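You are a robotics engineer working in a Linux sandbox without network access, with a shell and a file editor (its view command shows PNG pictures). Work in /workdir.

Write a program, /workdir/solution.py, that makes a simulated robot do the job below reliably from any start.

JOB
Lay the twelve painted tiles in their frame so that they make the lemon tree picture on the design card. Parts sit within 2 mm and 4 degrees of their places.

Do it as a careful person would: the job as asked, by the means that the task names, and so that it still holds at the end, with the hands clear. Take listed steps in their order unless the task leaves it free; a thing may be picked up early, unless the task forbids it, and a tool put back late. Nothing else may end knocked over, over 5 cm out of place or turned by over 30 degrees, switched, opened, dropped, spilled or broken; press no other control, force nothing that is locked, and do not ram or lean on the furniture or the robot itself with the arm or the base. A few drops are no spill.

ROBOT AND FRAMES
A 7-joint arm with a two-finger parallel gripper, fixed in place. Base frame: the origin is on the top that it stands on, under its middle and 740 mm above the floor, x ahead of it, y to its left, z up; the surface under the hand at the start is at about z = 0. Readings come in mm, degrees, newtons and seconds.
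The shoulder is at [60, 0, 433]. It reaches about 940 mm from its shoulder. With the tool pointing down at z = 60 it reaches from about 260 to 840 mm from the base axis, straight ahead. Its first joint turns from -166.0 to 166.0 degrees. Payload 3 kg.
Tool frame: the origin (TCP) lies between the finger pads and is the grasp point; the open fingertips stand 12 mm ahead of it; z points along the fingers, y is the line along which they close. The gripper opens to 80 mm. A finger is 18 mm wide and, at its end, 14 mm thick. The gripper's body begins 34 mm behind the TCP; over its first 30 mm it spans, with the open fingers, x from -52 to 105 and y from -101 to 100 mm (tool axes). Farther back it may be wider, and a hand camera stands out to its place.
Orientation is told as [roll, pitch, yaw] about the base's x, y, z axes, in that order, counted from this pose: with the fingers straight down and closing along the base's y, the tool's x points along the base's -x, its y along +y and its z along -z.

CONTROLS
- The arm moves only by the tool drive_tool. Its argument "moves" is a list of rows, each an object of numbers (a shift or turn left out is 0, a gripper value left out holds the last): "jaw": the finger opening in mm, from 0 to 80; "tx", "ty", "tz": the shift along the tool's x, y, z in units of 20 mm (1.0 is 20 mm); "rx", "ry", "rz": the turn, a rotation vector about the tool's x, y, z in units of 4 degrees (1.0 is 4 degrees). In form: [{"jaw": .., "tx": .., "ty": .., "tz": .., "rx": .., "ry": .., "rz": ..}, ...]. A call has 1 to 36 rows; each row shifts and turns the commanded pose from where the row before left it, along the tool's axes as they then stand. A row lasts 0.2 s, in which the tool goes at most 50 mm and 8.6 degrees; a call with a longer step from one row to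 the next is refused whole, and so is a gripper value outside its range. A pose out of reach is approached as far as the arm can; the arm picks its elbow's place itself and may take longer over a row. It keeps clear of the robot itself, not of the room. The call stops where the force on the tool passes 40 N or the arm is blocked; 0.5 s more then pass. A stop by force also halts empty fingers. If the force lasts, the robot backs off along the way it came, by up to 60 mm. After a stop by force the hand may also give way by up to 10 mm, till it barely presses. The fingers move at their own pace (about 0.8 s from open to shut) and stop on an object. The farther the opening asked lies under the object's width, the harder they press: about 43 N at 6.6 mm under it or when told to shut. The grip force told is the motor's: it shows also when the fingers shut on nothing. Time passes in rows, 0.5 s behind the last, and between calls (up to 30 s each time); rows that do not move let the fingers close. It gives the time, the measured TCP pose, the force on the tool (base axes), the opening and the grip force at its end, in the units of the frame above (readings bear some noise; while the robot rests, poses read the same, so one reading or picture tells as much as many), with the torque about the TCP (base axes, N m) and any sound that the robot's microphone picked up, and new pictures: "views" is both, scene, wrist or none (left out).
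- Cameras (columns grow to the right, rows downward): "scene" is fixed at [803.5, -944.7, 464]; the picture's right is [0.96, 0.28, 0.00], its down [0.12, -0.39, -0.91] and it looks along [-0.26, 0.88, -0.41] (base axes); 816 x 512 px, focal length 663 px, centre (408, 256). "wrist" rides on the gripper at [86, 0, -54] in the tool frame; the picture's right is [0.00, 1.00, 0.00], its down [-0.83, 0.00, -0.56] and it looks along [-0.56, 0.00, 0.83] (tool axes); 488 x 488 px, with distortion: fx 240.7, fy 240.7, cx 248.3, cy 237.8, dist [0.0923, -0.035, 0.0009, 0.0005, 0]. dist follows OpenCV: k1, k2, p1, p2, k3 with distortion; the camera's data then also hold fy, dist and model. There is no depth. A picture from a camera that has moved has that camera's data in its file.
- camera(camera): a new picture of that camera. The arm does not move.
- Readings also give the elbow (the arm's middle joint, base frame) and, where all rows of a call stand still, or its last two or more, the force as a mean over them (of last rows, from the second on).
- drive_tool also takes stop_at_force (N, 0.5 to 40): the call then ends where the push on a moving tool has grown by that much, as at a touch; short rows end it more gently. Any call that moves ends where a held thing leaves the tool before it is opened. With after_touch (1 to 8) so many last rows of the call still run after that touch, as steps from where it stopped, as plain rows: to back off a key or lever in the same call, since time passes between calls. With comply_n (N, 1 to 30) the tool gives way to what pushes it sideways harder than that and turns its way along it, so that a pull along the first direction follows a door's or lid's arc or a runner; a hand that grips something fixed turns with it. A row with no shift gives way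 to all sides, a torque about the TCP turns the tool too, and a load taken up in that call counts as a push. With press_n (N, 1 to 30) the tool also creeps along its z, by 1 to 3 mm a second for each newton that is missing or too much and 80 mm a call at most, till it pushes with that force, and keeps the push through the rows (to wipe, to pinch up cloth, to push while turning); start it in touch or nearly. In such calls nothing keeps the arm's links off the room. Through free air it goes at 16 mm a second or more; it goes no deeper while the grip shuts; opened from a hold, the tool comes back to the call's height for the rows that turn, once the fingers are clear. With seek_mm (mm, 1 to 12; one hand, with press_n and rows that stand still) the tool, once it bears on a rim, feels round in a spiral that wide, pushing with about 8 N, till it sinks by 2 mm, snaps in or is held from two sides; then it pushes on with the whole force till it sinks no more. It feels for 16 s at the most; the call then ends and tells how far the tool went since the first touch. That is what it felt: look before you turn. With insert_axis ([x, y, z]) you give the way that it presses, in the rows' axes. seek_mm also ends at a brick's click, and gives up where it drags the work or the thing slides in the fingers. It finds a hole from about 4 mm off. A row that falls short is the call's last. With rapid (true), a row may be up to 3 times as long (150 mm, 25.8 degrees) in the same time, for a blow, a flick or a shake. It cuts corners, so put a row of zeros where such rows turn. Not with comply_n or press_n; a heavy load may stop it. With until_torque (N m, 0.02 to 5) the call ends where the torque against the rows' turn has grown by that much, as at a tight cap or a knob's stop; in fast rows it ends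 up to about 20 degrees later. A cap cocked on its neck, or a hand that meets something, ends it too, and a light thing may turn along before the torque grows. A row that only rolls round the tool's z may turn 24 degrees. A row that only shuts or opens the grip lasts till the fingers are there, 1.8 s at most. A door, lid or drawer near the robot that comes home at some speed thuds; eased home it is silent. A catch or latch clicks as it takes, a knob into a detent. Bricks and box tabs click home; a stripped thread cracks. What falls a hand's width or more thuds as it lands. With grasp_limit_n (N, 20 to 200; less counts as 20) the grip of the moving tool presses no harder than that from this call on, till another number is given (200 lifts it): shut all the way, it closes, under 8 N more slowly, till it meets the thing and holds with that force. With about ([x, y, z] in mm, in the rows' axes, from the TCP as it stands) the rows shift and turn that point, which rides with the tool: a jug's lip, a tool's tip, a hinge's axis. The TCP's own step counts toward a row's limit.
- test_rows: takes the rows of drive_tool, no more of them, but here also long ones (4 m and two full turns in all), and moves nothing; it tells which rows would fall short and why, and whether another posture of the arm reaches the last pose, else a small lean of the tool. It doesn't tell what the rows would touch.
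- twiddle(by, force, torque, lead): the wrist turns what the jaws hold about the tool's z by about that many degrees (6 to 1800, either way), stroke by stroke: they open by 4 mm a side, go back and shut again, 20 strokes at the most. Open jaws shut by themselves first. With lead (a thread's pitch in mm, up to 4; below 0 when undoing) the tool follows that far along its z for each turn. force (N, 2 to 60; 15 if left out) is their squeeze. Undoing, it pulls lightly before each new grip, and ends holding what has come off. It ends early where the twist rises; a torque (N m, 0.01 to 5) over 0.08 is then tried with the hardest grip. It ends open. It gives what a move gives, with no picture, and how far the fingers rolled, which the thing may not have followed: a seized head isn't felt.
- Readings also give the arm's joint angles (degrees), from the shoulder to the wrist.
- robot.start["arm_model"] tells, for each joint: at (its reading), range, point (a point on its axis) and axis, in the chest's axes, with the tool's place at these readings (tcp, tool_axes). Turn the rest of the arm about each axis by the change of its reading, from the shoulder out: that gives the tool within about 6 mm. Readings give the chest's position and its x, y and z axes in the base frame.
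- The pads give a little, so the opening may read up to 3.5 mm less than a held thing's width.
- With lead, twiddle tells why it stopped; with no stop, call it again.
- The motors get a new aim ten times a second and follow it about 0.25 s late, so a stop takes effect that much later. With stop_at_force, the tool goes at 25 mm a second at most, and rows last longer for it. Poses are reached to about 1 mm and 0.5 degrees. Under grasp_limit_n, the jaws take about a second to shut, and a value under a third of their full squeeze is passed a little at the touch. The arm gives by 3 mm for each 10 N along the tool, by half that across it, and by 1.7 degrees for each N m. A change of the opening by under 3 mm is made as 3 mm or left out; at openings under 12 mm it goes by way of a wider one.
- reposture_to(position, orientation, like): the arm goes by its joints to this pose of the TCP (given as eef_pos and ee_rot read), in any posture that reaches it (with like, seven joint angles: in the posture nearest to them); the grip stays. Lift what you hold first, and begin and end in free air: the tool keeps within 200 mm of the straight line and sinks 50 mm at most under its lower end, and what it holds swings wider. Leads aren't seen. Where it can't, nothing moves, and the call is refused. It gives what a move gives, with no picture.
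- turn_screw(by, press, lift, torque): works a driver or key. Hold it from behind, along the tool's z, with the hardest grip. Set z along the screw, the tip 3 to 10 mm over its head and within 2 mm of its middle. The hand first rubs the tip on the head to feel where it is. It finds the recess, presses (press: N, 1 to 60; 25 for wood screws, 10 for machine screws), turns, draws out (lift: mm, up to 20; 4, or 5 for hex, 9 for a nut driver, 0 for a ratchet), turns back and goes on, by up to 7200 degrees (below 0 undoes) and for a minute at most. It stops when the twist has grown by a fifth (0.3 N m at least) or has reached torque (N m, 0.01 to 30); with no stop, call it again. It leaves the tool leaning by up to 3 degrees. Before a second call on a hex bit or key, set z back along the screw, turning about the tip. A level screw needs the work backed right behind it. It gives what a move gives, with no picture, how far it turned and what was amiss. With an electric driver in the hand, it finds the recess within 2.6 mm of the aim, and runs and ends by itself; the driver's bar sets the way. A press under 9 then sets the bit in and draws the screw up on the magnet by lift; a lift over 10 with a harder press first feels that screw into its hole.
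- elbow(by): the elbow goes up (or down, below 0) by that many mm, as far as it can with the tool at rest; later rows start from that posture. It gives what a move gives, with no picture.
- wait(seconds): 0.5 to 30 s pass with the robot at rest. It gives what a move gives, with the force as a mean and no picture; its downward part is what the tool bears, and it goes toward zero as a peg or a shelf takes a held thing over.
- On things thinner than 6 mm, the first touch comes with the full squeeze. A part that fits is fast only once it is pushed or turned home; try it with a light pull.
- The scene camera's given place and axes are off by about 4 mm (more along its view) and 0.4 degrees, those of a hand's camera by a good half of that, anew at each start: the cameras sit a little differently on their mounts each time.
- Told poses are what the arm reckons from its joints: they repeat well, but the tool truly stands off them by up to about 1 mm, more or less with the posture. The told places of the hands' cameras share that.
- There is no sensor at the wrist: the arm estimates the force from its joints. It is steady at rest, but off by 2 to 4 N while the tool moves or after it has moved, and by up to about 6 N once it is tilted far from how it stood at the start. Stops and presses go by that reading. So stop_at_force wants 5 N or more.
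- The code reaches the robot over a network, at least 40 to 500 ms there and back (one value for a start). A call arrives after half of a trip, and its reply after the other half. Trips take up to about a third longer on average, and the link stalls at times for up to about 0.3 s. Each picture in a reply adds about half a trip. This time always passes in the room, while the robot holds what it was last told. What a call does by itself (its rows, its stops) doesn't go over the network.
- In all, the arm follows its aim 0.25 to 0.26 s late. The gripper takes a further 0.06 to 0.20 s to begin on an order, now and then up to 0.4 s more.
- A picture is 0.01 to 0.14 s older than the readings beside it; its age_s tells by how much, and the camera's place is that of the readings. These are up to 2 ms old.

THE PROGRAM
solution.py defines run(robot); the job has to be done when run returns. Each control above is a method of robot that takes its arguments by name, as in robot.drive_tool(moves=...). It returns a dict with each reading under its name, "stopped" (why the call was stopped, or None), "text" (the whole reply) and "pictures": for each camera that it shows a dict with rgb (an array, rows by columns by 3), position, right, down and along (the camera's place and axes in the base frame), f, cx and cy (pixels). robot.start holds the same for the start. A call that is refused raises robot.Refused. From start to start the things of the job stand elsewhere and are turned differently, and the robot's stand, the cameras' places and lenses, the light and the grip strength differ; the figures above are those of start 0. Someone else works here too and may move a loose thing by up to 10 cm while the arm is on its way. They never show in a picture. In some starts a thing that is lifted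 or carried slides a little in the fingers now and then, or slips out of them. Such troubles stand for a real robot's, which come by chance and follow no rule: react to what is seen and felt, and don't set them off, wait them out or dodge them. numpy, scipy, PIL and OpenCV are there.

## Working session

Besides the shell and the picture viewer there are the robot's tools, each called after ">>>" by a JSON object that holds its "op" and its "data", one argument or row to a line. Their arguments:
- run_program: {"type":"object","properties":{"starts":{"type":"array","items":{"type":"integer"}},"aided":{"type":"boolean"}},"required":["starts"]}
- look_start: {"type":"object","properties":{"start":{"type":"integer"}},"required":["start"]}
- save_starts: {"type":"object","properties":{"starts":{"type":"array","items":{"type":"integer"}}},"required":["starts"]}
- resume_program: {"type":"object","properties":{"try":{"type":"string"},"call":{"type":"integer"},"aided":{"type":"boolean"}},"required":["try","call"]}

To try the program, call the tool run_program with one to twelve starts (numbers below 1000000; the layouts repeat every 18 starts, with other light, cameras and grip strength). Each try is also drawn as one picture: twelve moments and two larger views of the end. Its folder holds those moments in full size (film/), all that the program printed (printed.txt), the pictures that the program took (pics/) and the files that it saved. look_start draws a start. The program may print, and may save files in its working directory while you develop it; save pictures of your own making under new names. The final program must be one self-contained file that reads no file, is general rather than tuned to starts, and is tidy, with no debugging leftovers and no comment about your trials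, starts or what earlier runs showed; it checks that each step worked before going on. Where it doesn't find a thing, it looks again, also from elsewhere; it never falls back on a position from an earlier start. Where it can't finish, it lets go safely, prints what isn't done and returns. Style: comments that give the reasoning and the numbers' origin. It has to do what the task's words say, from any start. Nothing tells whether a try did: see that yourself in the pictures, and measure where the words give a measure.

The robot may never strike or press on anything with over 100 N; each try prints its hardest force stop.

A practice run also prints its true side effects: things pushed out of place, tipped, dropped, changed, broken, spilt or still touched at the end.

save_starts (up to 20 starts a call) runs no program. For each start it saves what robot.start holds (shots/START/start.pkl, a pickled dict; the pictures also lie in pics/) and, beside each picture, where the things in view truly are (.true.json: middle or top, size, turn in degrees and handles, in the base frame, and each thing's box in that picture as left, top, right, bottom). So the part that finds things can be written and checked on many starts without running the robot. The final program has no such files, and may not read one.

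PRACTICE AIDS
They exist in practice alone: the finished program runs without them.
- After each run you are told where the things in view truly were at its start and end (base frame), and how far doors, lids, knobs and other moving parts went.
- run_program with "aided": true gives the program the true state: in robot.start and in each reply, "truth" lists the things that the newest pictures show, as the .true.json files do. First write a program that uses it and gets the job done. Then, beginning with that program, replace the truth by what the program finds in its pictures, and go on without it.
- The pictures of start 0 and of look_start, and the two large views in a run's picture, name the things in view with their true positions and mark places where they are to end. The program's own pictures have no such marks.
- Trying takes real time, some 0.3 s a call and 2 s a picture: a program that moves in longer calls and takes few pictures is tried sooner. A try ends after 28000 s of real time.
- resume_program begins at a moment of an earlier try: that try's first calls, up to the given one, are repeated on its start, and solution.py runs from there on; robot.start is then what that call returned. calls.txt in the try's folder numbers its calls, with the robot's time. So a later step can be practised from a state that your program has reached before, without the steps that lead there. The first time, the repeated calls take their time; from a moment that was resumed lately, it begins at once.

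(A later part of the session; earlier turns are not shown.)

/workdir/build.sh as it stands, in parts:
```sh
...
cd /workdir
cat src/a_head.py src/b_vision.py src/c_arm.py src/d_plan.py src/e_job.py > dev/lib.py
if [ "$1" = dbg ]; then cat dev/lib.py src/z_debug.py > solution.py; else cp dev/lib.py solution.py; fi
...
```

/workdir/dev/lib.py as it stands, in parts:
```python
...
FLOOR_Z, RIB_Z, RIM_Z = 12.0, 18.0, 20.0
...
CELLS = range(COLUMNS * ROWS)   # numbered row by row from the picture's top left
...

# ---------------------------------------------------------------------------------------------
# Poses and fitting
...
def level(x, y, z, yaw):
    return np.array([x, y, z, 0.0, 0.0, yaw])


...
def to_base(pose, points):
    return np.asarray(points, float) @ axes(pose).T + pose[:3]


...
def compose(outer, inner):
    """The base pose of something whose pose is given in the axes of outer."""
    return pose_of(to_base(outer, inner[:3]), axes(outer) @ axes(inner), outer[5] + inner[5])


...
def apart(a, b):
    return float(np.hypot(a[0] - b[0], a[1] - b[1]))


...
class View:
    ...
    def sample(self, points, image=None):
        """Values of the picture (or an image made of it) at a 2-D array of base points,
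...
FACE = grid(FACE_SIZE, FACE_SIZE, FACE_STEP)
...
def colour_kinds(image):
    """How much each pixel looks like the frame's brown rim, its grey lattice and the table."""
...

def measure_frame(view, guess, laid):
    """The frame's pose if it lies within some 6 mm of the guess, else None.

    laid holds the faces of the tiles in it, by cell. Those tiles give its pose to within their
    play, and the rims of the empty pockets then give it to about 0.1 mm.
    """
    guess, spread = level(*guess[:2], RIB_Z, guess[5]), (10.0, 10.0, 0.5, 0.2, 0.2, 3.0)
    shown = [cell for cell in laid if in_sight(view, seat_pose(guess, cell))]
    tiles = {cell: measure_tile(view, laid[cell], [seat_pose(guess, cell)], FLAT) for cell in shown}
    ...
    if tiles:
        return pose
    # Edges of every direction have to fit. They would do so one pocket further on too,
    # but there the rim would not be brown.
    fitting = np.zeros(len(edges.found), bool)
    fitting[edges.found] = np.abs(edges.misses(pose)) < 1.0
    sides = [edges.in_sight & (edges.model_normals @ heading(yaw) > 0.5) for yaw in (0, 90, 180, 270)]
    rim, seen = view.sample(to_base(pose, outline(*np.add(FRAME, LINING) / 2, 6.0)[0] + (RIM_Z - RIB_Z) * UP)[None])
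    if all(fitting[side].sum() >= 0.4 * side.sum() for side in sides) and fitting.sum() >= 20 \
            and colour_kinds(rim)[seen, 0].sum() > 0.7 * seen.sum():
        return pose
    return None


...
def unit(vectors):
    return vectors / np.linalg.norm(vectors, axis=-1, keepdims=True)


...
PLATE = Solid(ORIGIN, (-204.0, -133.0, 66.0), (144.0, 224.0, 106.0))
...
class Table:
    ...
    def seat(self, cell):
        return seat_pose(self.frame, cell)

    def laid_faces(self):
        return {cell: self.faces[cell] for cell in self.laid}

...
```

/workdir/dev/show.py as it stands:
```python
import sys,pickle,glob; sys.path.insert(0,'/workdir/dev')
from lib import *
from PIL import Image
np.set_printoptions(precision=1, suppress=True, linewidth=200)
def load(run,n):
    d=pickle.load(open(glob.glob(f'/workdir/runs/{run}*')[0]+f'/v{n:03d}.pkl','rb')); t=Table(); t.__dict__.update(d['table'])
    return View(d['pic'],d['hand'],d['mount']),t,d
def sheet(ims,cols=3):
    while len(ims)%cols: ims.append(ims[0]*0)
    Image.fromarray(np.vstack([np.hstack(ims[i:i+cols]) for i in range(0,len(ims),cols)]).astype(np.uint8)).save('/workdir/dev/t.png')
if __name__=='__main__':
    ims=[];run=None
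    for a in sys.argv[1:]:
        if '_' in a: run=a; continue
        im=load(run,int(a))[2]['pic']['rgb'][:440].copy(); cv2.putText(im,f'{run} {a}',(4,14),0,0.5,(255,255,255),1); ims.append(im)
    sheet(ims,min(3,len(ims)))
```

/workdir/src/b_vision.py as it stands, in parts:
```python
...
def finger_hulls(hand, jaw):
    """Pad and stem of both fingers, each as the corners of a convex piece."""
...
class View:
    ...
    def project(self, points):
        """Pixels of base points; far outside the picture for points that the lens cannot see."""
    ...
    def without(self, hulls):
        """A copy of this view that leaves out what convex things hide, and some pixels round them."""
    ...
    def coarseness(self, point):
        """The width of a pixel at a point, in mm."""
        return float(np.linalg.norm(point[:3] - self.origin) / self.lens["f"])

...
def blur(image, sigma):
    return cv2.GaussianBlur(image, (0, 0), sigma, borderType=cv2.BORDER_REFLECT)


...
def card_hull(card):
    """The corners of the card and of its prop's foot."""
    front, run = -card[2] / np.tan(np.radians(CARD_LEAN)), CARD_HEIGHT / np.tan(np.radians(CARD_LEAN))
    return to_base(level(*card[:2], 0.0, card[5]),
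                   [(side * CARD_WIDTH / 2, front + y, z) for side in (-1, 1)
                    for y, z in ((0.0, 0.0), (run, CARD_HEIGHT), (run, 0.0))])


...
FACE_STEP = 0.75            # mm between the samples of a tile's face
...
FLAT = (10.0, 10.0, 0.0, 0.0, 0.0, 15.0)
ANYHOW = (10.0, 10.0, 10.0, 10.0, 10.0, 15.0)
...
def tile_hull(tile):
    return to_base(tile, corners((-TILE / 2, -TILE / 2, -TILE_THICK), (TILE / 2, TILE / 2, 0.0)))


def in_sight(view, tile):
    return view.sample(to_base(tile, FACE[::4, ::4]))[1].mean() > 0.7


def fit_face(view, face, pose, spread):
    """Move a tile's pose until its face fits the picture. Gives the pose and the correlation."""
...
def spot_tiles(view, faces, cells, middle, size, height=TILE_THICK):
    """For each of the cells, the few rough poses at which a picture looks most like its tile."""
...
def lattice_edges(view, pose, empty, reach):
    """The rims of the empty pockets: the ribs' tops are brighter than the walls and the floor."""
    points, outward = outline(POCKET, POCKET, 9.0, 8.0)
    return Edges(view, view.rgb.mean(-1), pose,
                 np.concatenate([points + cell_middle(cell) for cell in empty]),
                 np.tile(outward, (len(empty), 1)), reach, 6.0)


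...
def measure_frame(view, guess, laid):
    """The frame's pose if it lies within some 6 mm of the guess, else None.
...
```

View /workdir/dev/t.png

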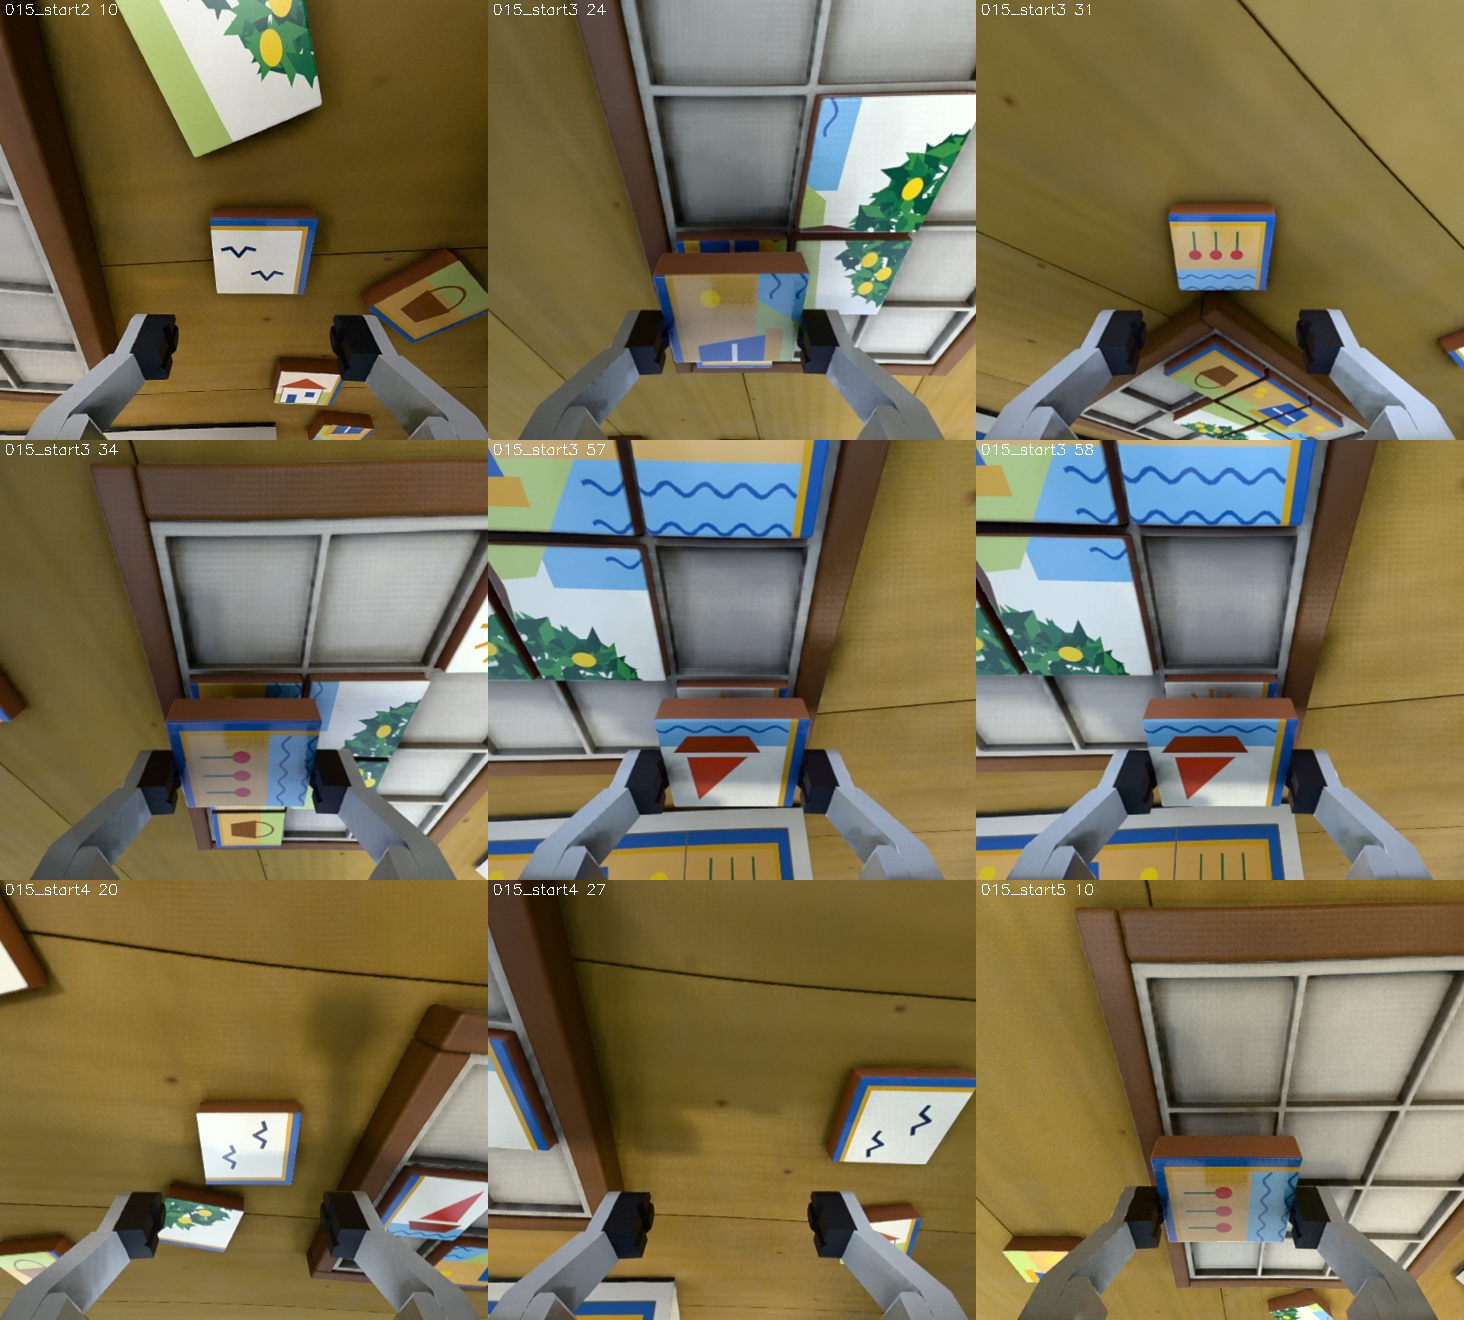

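```bash
cd /workdir && cat > dev/t_a.py <<'E'
from show import *
for run,n,cell in (('015_start2',10,3),('015_start4',20,3)):
    _,t0,_=load(run,n-1)
    v,t,d=load(run,n)
    v=v.without(finger_hulls(v.hand,d['jaw']))
    g=t.loose.get(cell); print('guess',g)
    print([fit_face(v,t.faces[cell],g,s) for s in (FLAT,ANYHOW)])
    sp=spot_tiles(v,t.faces,[cell],g,200.)[cell]
    for s in sp: print(s,fit_face(v,t.faces[cell],s,FLAT))
for n in (57,58):
    v,t,d=load('015_start3',n)
    tile=compose(v.hand,d['held'][1])
    v=v.without(finger_hulls(v.hand,d['jaw'])+[tile_hull(tile)])
    print(t.laid,[ (c,fit_face(v,t.faces[c],t.seat(c),FLAT)[1]) for c in t.laid if in_sight(v,t.seat(c))], measure_frame(v,t.frame,t.laid_faces()))
E
python3 dev/t_a.py
```

```text
guess [250.6 220.1  12.7   0.    0.  356.3]
[(array([250.8, 224.3,  12.7,   0. ,   0. , 356.2]), 0.521474301815033), (array([251.8, 224.1,  12.2,   2. ,  -0.5, 355.9]), 0.5043631196022034)]
[251.3 224.   12.7   0.    0.  350. ] (array([250.8, 224.3,  12.7,   0. ,   0. , 356.1]), 0.5215625762939453)
[242.6 216.1  12.7   0.    0.  180. ] (array([245. , 219.8,  12.7,   0. ,   0. , 175.9]), 0.9805533289909363)
[242.6 228.1  12.7   0.    0.   90. ] (array([241.6, 226.8,  12.7,   0. ,   0. ,  87.9]), 0.20742277801036835)
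[253.8 215.5  12.7   0.    0.  260. ] (array([252.1, 219. ,  12.7,   0. ,   0. , 265.6]), 0.472943514585495)
guess [691.  249.4  12.7   0.    0.  320.7]
[(array([688. , 254.3,  12.7,   0. ,   0. , 320.5]), 0.5035364031791687), (array([690.2, 252.1,  15.6,  -0.9,   1.8, 321.1]), 0.5504887700080872)]
[690.5 255.   12.7   0.    0.  320. ] (array([688. , 254.3,  12.7,   0. ,   0. , 320.5]), 0.5034744143486023)
[684.4 260.2  12.7   0.    0.   50. ] (array([682.1, 261.4,  12.7,   0. ,   0. ,  50.9]), 0.4060392379760742)
[676.2 256.6  12.7   0.    0.  140. ] (array([681.1, 253.7,  12.7,   0. ,   0. , 140.8]), 0.9720253944396973)
[685.4 248.9  12.7   0.    0.  230. ] (array([685.5, 249.5,  12.7,   0. ,   0. , 230.5]), 0.48670145869255066)
{0, 6, 7, 8, 9, 10, 11} [] [479.8 -51.1  18.4   0.2  -0.2 -53.3]
{0, 6, 7, 8, 9, 10, 11} [] None
```

```bash
cd /workdir && cat > dev/t_a.py <<'E'
from show import *
import lib
src=open('dev/lib.py').read()
a=src.index('def measure_frame'); b=src.index('# ------',a)
f=src[a:b].replace("    if all(fitting","    print(pose,[(fitting[s].sum(),s.sum()) for s in sides],colour_kinds(rim)[seen,0].sum(),seen.sum(), rim[seen][::6])\n    if all(fitting")
exec(f,lib.__dict__)
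for n in (57,58):
    v,t,d=load('015_start3',n)
    tile=compose(v.hand,d['held'][1])
    v=v.without(finger_hulls(v.hand,d['jaw'])+[tile_hull(tile)])
    print({c:round(v.sample(to_base(t.seat(c),FACE))[1].mean(),2) for c in t.laid})
    print(lib.measure_frame(v,t.frame,t.laid_faces()))
E
python3 dev/t_a.py
```

```text
{0: np.float64(0.02), 6: np.float64(0.09), 7: np.float64(0.0), 8: np.float64(0.38), 9: np.float64(0.29), 10: np.float64(0.0), 11: np.float64(0.0)}
[479.8 -51.1  18.4   0.2  -0.2 -53.3] [(np.int64(12), np.int64(12)), (np.int64(8), np.int64(13)), (np.int64(17), np.int64(18)), (np.int64(8), np.int64(18))] 28.988964 29 [[ 50.9  32.   16.9]
 [101.6  78.1  57. ]
 [ 76.4  53.4  32.4]
 [119.   90.9  69. ]
 [115.2  83.8  53.5]]
[479.8 -51.1  18.4   0.2  -0.2 -53.3]
{0: np.float64(0.08), 6: np.float64(0.08), 7: np.float64(0.0), 8: np.float64(0.34), 9: np.float64(0.25), 10: np.float64(0.0), 11: np.float64(0.0)}
[478.  -52.3  18.7   0.5  -0.4 -52.8] [(np.int64(12), np.int64(12)), (np.int64(10), np.int64(13)), (np.int64(17), np.int64(18)), (np.int64(6), np.int64(18))] 29.97602 30 [[ 49.9  30.   13.9]
 [ 86.4  61.5  38.5]
 [ 83.3  58.3  35.3]
 [122.2  94.2  72.2]
 [122.2  88.   58.3]]
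None
```

```bash
cd /workdir && cat > dev/t_match.py <<'E'
# collect rectified faces at trusted poses
from show import *
import os
data=[]
for run in sorted(glob.glob('runs/01[45]_*')):
    run=os.path.basename(run)
    N=len(glob.glob(f'runs/{run}/v*.pkl'))
    for n in range(2,N+1):
        v,t,d=load(run,n)
        if t.faces is None: continue
        items=[]
        hulls=finger_hulls(v.hand,d['jaw'])+[PLATE.corners]
        if d['held']:
            p=compose(v.hand,d['held'][1]); items.append(('held',d['held'][0],p,v)); hulls.append(tile_hull(p))
        vv=v.without(hulls+[card_hull(t.card)])
        items+=[('laid',c,t.seat(c),vv) for c in t.laid]+[('loose',c,p,vv) for c,p in t.loose.items() if not (d['held'] and c==d['held'][0])]
        for kind,c,p,w in items:
            if not in_sight(w,p) or w.coarseness(p)>2.4: continue
            if kind!='held' and (n+c)%3: continue
            q,m=fit_face(w,t.faces[c],p,FLAT)
            img,seen=w.sample(to_base(q,FACE))
            ray=unit(w.origin-q[:3])[2]
            data.append((run,n,kind,c,w.coarseness(p),ray,m,img,seen,t.faces,apart(p,q)))
pickle.dump(data,open('dev/faces.pkl','wb'))
print(len(data))
for kind in ('held','laid','loose'):
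    m=np.array([x[6] for x in data if x[2]==kind]); print(kind,len(m),np.percentile(m,[0,1,5,10,25,50]).round(2).tolist())
low=sorted(data,key=lambda x:x[6])[:96]
ims=[]
for x in low:
    im=cv2.resize(np.hstack([x[7]*x[8][...,None],x[9][x[3]]]),None,fx=1.3,fy=1.3); im=np.vstack([np.zeros((14,im.shape[1],3)),im]).astype(np.uint8).copy()
    cv2.putText(im,f'{x[0][-1]}:{x[1]} {x[2]} {x[6]:.2f} c{x[4]:.1f} r{x[5]:.1f}',(0,10),0,0.35,(255,255,255),1); ims.append(im)
sheet(ims,8)
E
time python3 dev/t_match.py
```

```text
507
held 93 [0.76, 0.76, 0.78, 0.81, 0.89, 0.91]
laid 239 [0.48, 0.56, 0.88, 0.91, 0.95, 0.97]
loose 175 [-0.14, 0.36, 0.87, 0.91, 0.95, 0.96]
real	0m41.456s
user	0m38.734s
sys	0m1.703s
```

View /workdir/dev/t.png

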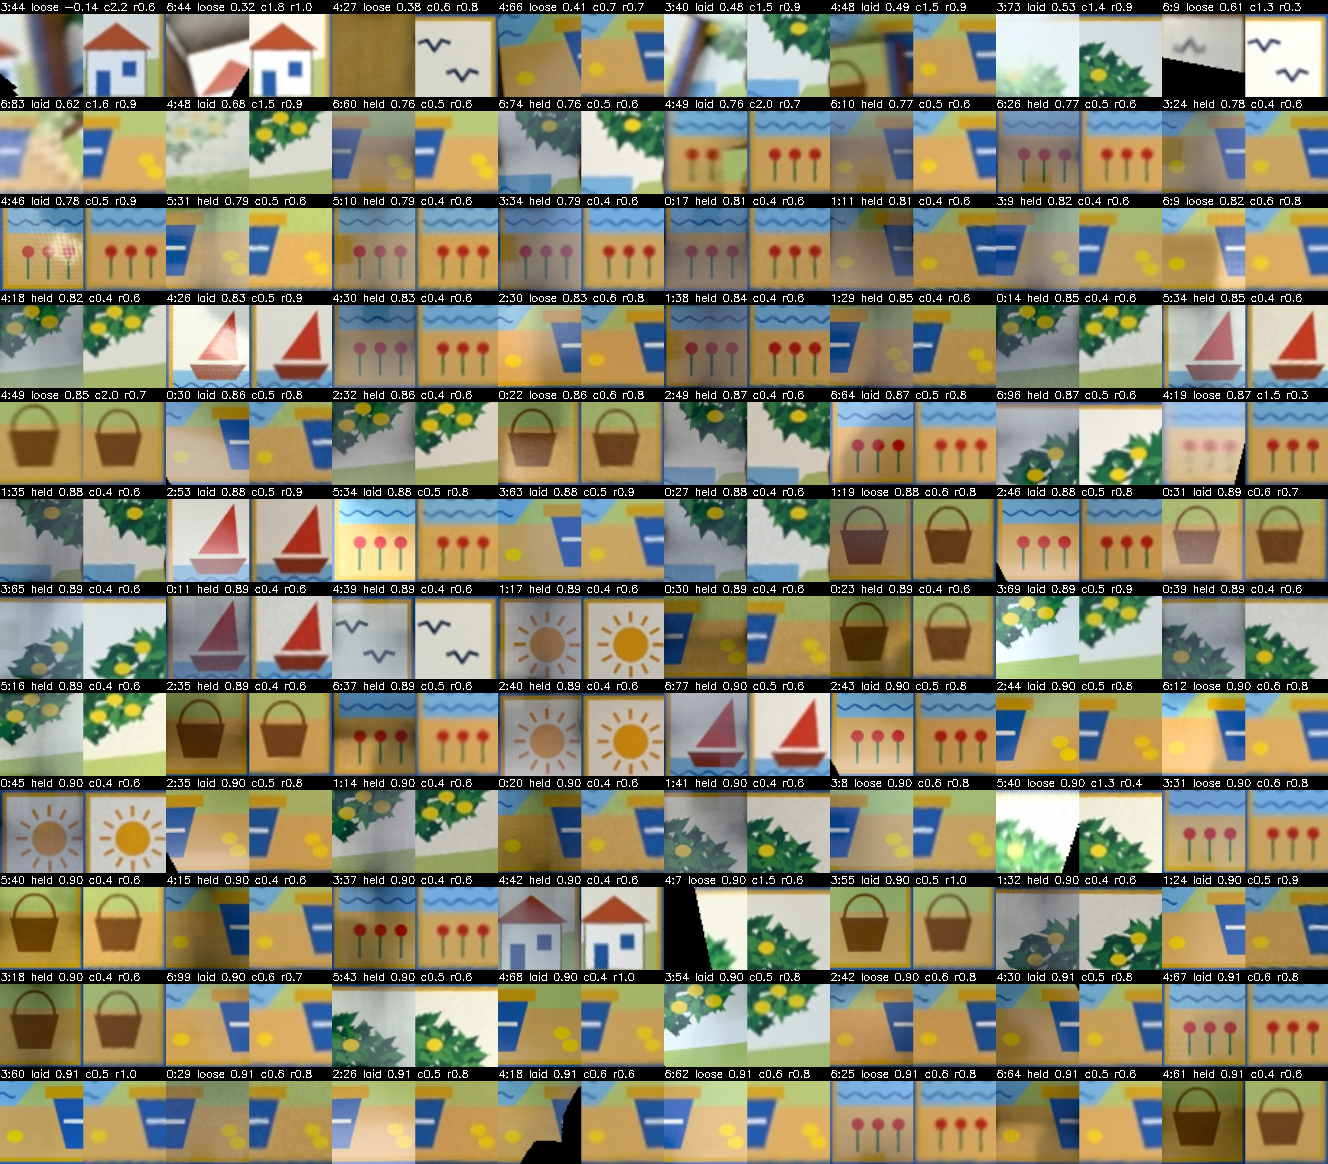

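```bash
cd /workdir && cat > dev/t_match2.py <<'E'
from show import *
data=pickle.load(open('dev/faces.pkl','rb'))
bad={('3',44),('6',44),('4',27),('4',66),('3',40),('4',48,9),('6',9),('6',83),('4',49)}
data=[x for x in data if (x[0][-1],x[1]) not in bad and (x[0][-1],x[1],x[3]) not in bad]
def make(wl,log,norm,broad=4):
    M=np.array([[wl/1.73]*3,[.707,-.707,0],[.408,.408,-.816]],np.float32).T
    def pat(face,seen,grain):
        colour=(np.log(face+25.0) if log==1 else face/100 if log==0 else (face/100)**2)@M
        w=seen.astype(np.float32)[...,None]
        sm=lambda im,s: blur(im*w,s)/(blur(w,s)[...,None]+1e-4)
        det=sm(colour,grain/FACE_STEP)-sm(colour,broad*grain/FACE_STEP)
        if norm:
            e=sm(np.repeat((det**2).mean(-1,keepdims=True),3,-1),5/FACE_STEP)
            det=det/np.sqrt(e+norm*e[seen].mean())
        det=det[::2,::2][seen[::2,::2]]
        return det.ravel()/(np.sqrt(np.mean(det**2))+1e-6)
    return pat
for args in [(1,1,0),(0.5,1,0),(0.25,1,0),(1,0,0),(0.5,0,0),(0.3,0,0),(0.5,0,0.3),(0.5,1,0.3),(0.5,2,0),(0.3,2,0),(0.5,0,0,3),(0.5,0,0,2.5)]:
    pat=make(*args); R={'held':[],'laid':[],'loose':[]}; W=[]
    for i,(run,n,kind,c,co,ray,m,img,seen,faces,_) in enumerate(data):
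        g=np.clip(0.8*co,1,2); p=pat(img,seen,g); R[kind].append(np.mean(p*pat(faces[c],seen,g)))
        if i%8==0: W.append(max(np.mean(p*pat(np.ascontiguousarray(np.rot90(faces[k],r)),seen,g)) for k in CELLS for r in range(4) if (k,r)!=(c,0)))
    print(args,{k:np.percentile(v,[0,2,10,50]).round(2).tolist() for k,v in R.items()},'wrong',np.percentile(W,[50,90,100]).round(2).tolist())
E
time python3 dev/t_match2.py
```

```text
(1, 1, 0) {'held': [0.76, 0.77, 0.81, 0.91], 'laid': [0.53, 0.86, 0.91, 0.97], 'loose': [0.83, 0.89, 0.93, 0.96]} wrong [0.34, 0.49, 0.59]
(0.5, 1, 0) {'held': [0.76, 0.77, 0.82, 0.9], 'laid': [0.58, 0.86, 0.89, 0.96], 'loose': [0.81, 0.85, 0.9, 0.95]} wrong [0.34, 0.54, 0.67]
(0.25, 1, 0) {'held': [0.76, 0.77, 0.82, 0.9], 'laid': [0.64, 0.83, 0.87, 0.95], 'loose': [0.75, 0.81, 0.87, 0.94]} wrong [0.35, 0.6, 0.76]
(1, 0, 0) {'held': [0.81, 0.85, 0.88, 0.93], 'laid': [0.53, 0.92, 0.94, 0.98], 'loose': [0.9, 0.92, 0.95, 0.98]} wrong [0.37, 0.54, 0.69]
(0.5, 0, 0) {'held': [0.82, 0.86, 0.89, 0.94], 'laid': [0.59, 0.9, 0.93, 0.98], 'loose': [0.87, 0.9, 0.93, 0.97]} wrong [0.37, 0.57, 0.66]
(0.3, 0, 0) {'held': [0.83, 0.87, 0.89, 0.94], 'laid': [0.65, 0.88, 0.92, 0.97], 'loose': [0.85, 0.88, 0.91, 0.97]} wrong [0.36, 0.61, 0.73]
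(0.5, 0, 0.3) {'held': [0.83, 0.88, 0.9, 0.94], 'laid': [0.65, 0.91, 0.94, 0.98], 'loose': [0.89, 0.9, 0.94, 0.97]} wrong [0.35, 0.46, 0.59]
(0.5, 1, 0.3) {'held': [0.8, 0.83, 0.87, 0.93], 'laid': [0.64, 0.87, 0.91, 0.97], 'loose': [0.84, 0.88, 0.92, 0.96]} wrong [0.33, 0.43, 0.58]
(0.5, 2, 0) {'held': [0.79, 0.84, 0.88, 0.92], 'laid': [0.58, 0.91, 0.94, 0.98], 'loose': [0.87, 0.91, 0.94, 0.97]} wrong [0.39, 0.54, 0.67]
(0.3, 2, 0) {'held': [0.8, 0.85, 0.88, 0.92], 'laid': [0.65, 0.9, 0.92, 0.97], 'loose': [0.85, 0.89, 0.92, 0.97]} wrong [0.37, 0.58, 0.73]
(0.5, 0, 0, 3) {'held': [0.8, 0.85, 0.88, 0.93], 'laid': [0.59, 0.89, 0.92, 0.97], 'loose': [0.86, 0.88, 0.92, 0.96]} wrong [0.35, 0.57, 0.66]
(0.5, 0, 0, 2.5) {'held': [0.78, 0.84, 0.87, 0.93], 'laid': [0.59, 0.87, 0.9, 0.97], 'loose': [0.84, 0.85, 0.9, 0.96]} wrong [0.34, 0.59, 0.65]
real	0m32.764s
user	0m32.736s
sys	0m0.216s
```

```bash
cd /workdir && cat > dev/t_a.py <<'E'
from show import *
ims=[]
for run,n in (('015_start3',58),('015_start2',45),('015_start1',44)):
    v,t,d=load(run,n)
    tile=compose(v.hand,d['held'][1])
    v=v.without(finger_hulls(v.hand,d['jaw'])+[tile_hull(tile)]+[tile_hull(t.seat(c)) for c in t.laid])
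    pose=level(*t.frame[:2],RIB_Z,t.frame[5])
    e=lattice_edges(v,pose,[c for c in CELLS if c not in t.laid],2.0)
    S=3;im=cv2.resize(v.lens['rgb'],None,fx=S,fy=S,interpolation=cv2.INTER_CUBIC)
    im[cv2.resize(v.open,None,fx=S,fy=S)==0]//=2
    P=lambda p:tuple(np.round((p+0.5)*S-0.5).astype(int))
    for p in e.pixels: cv2.circle(im,P(p),3,(255,0,0),-1)
    for p in v.project(to_base(pose,e.points)): cv2.circle(im,P(p),2,(0,255,0),-1)
    ims.append(im[100:1150,100:1100] if n==58 else im[100:1150,450:1050])
Image.fromarray(np.hstack(ims)).save('dev/t.png')
E
python3 dev/t_a.py
```

```text
(no output)
```

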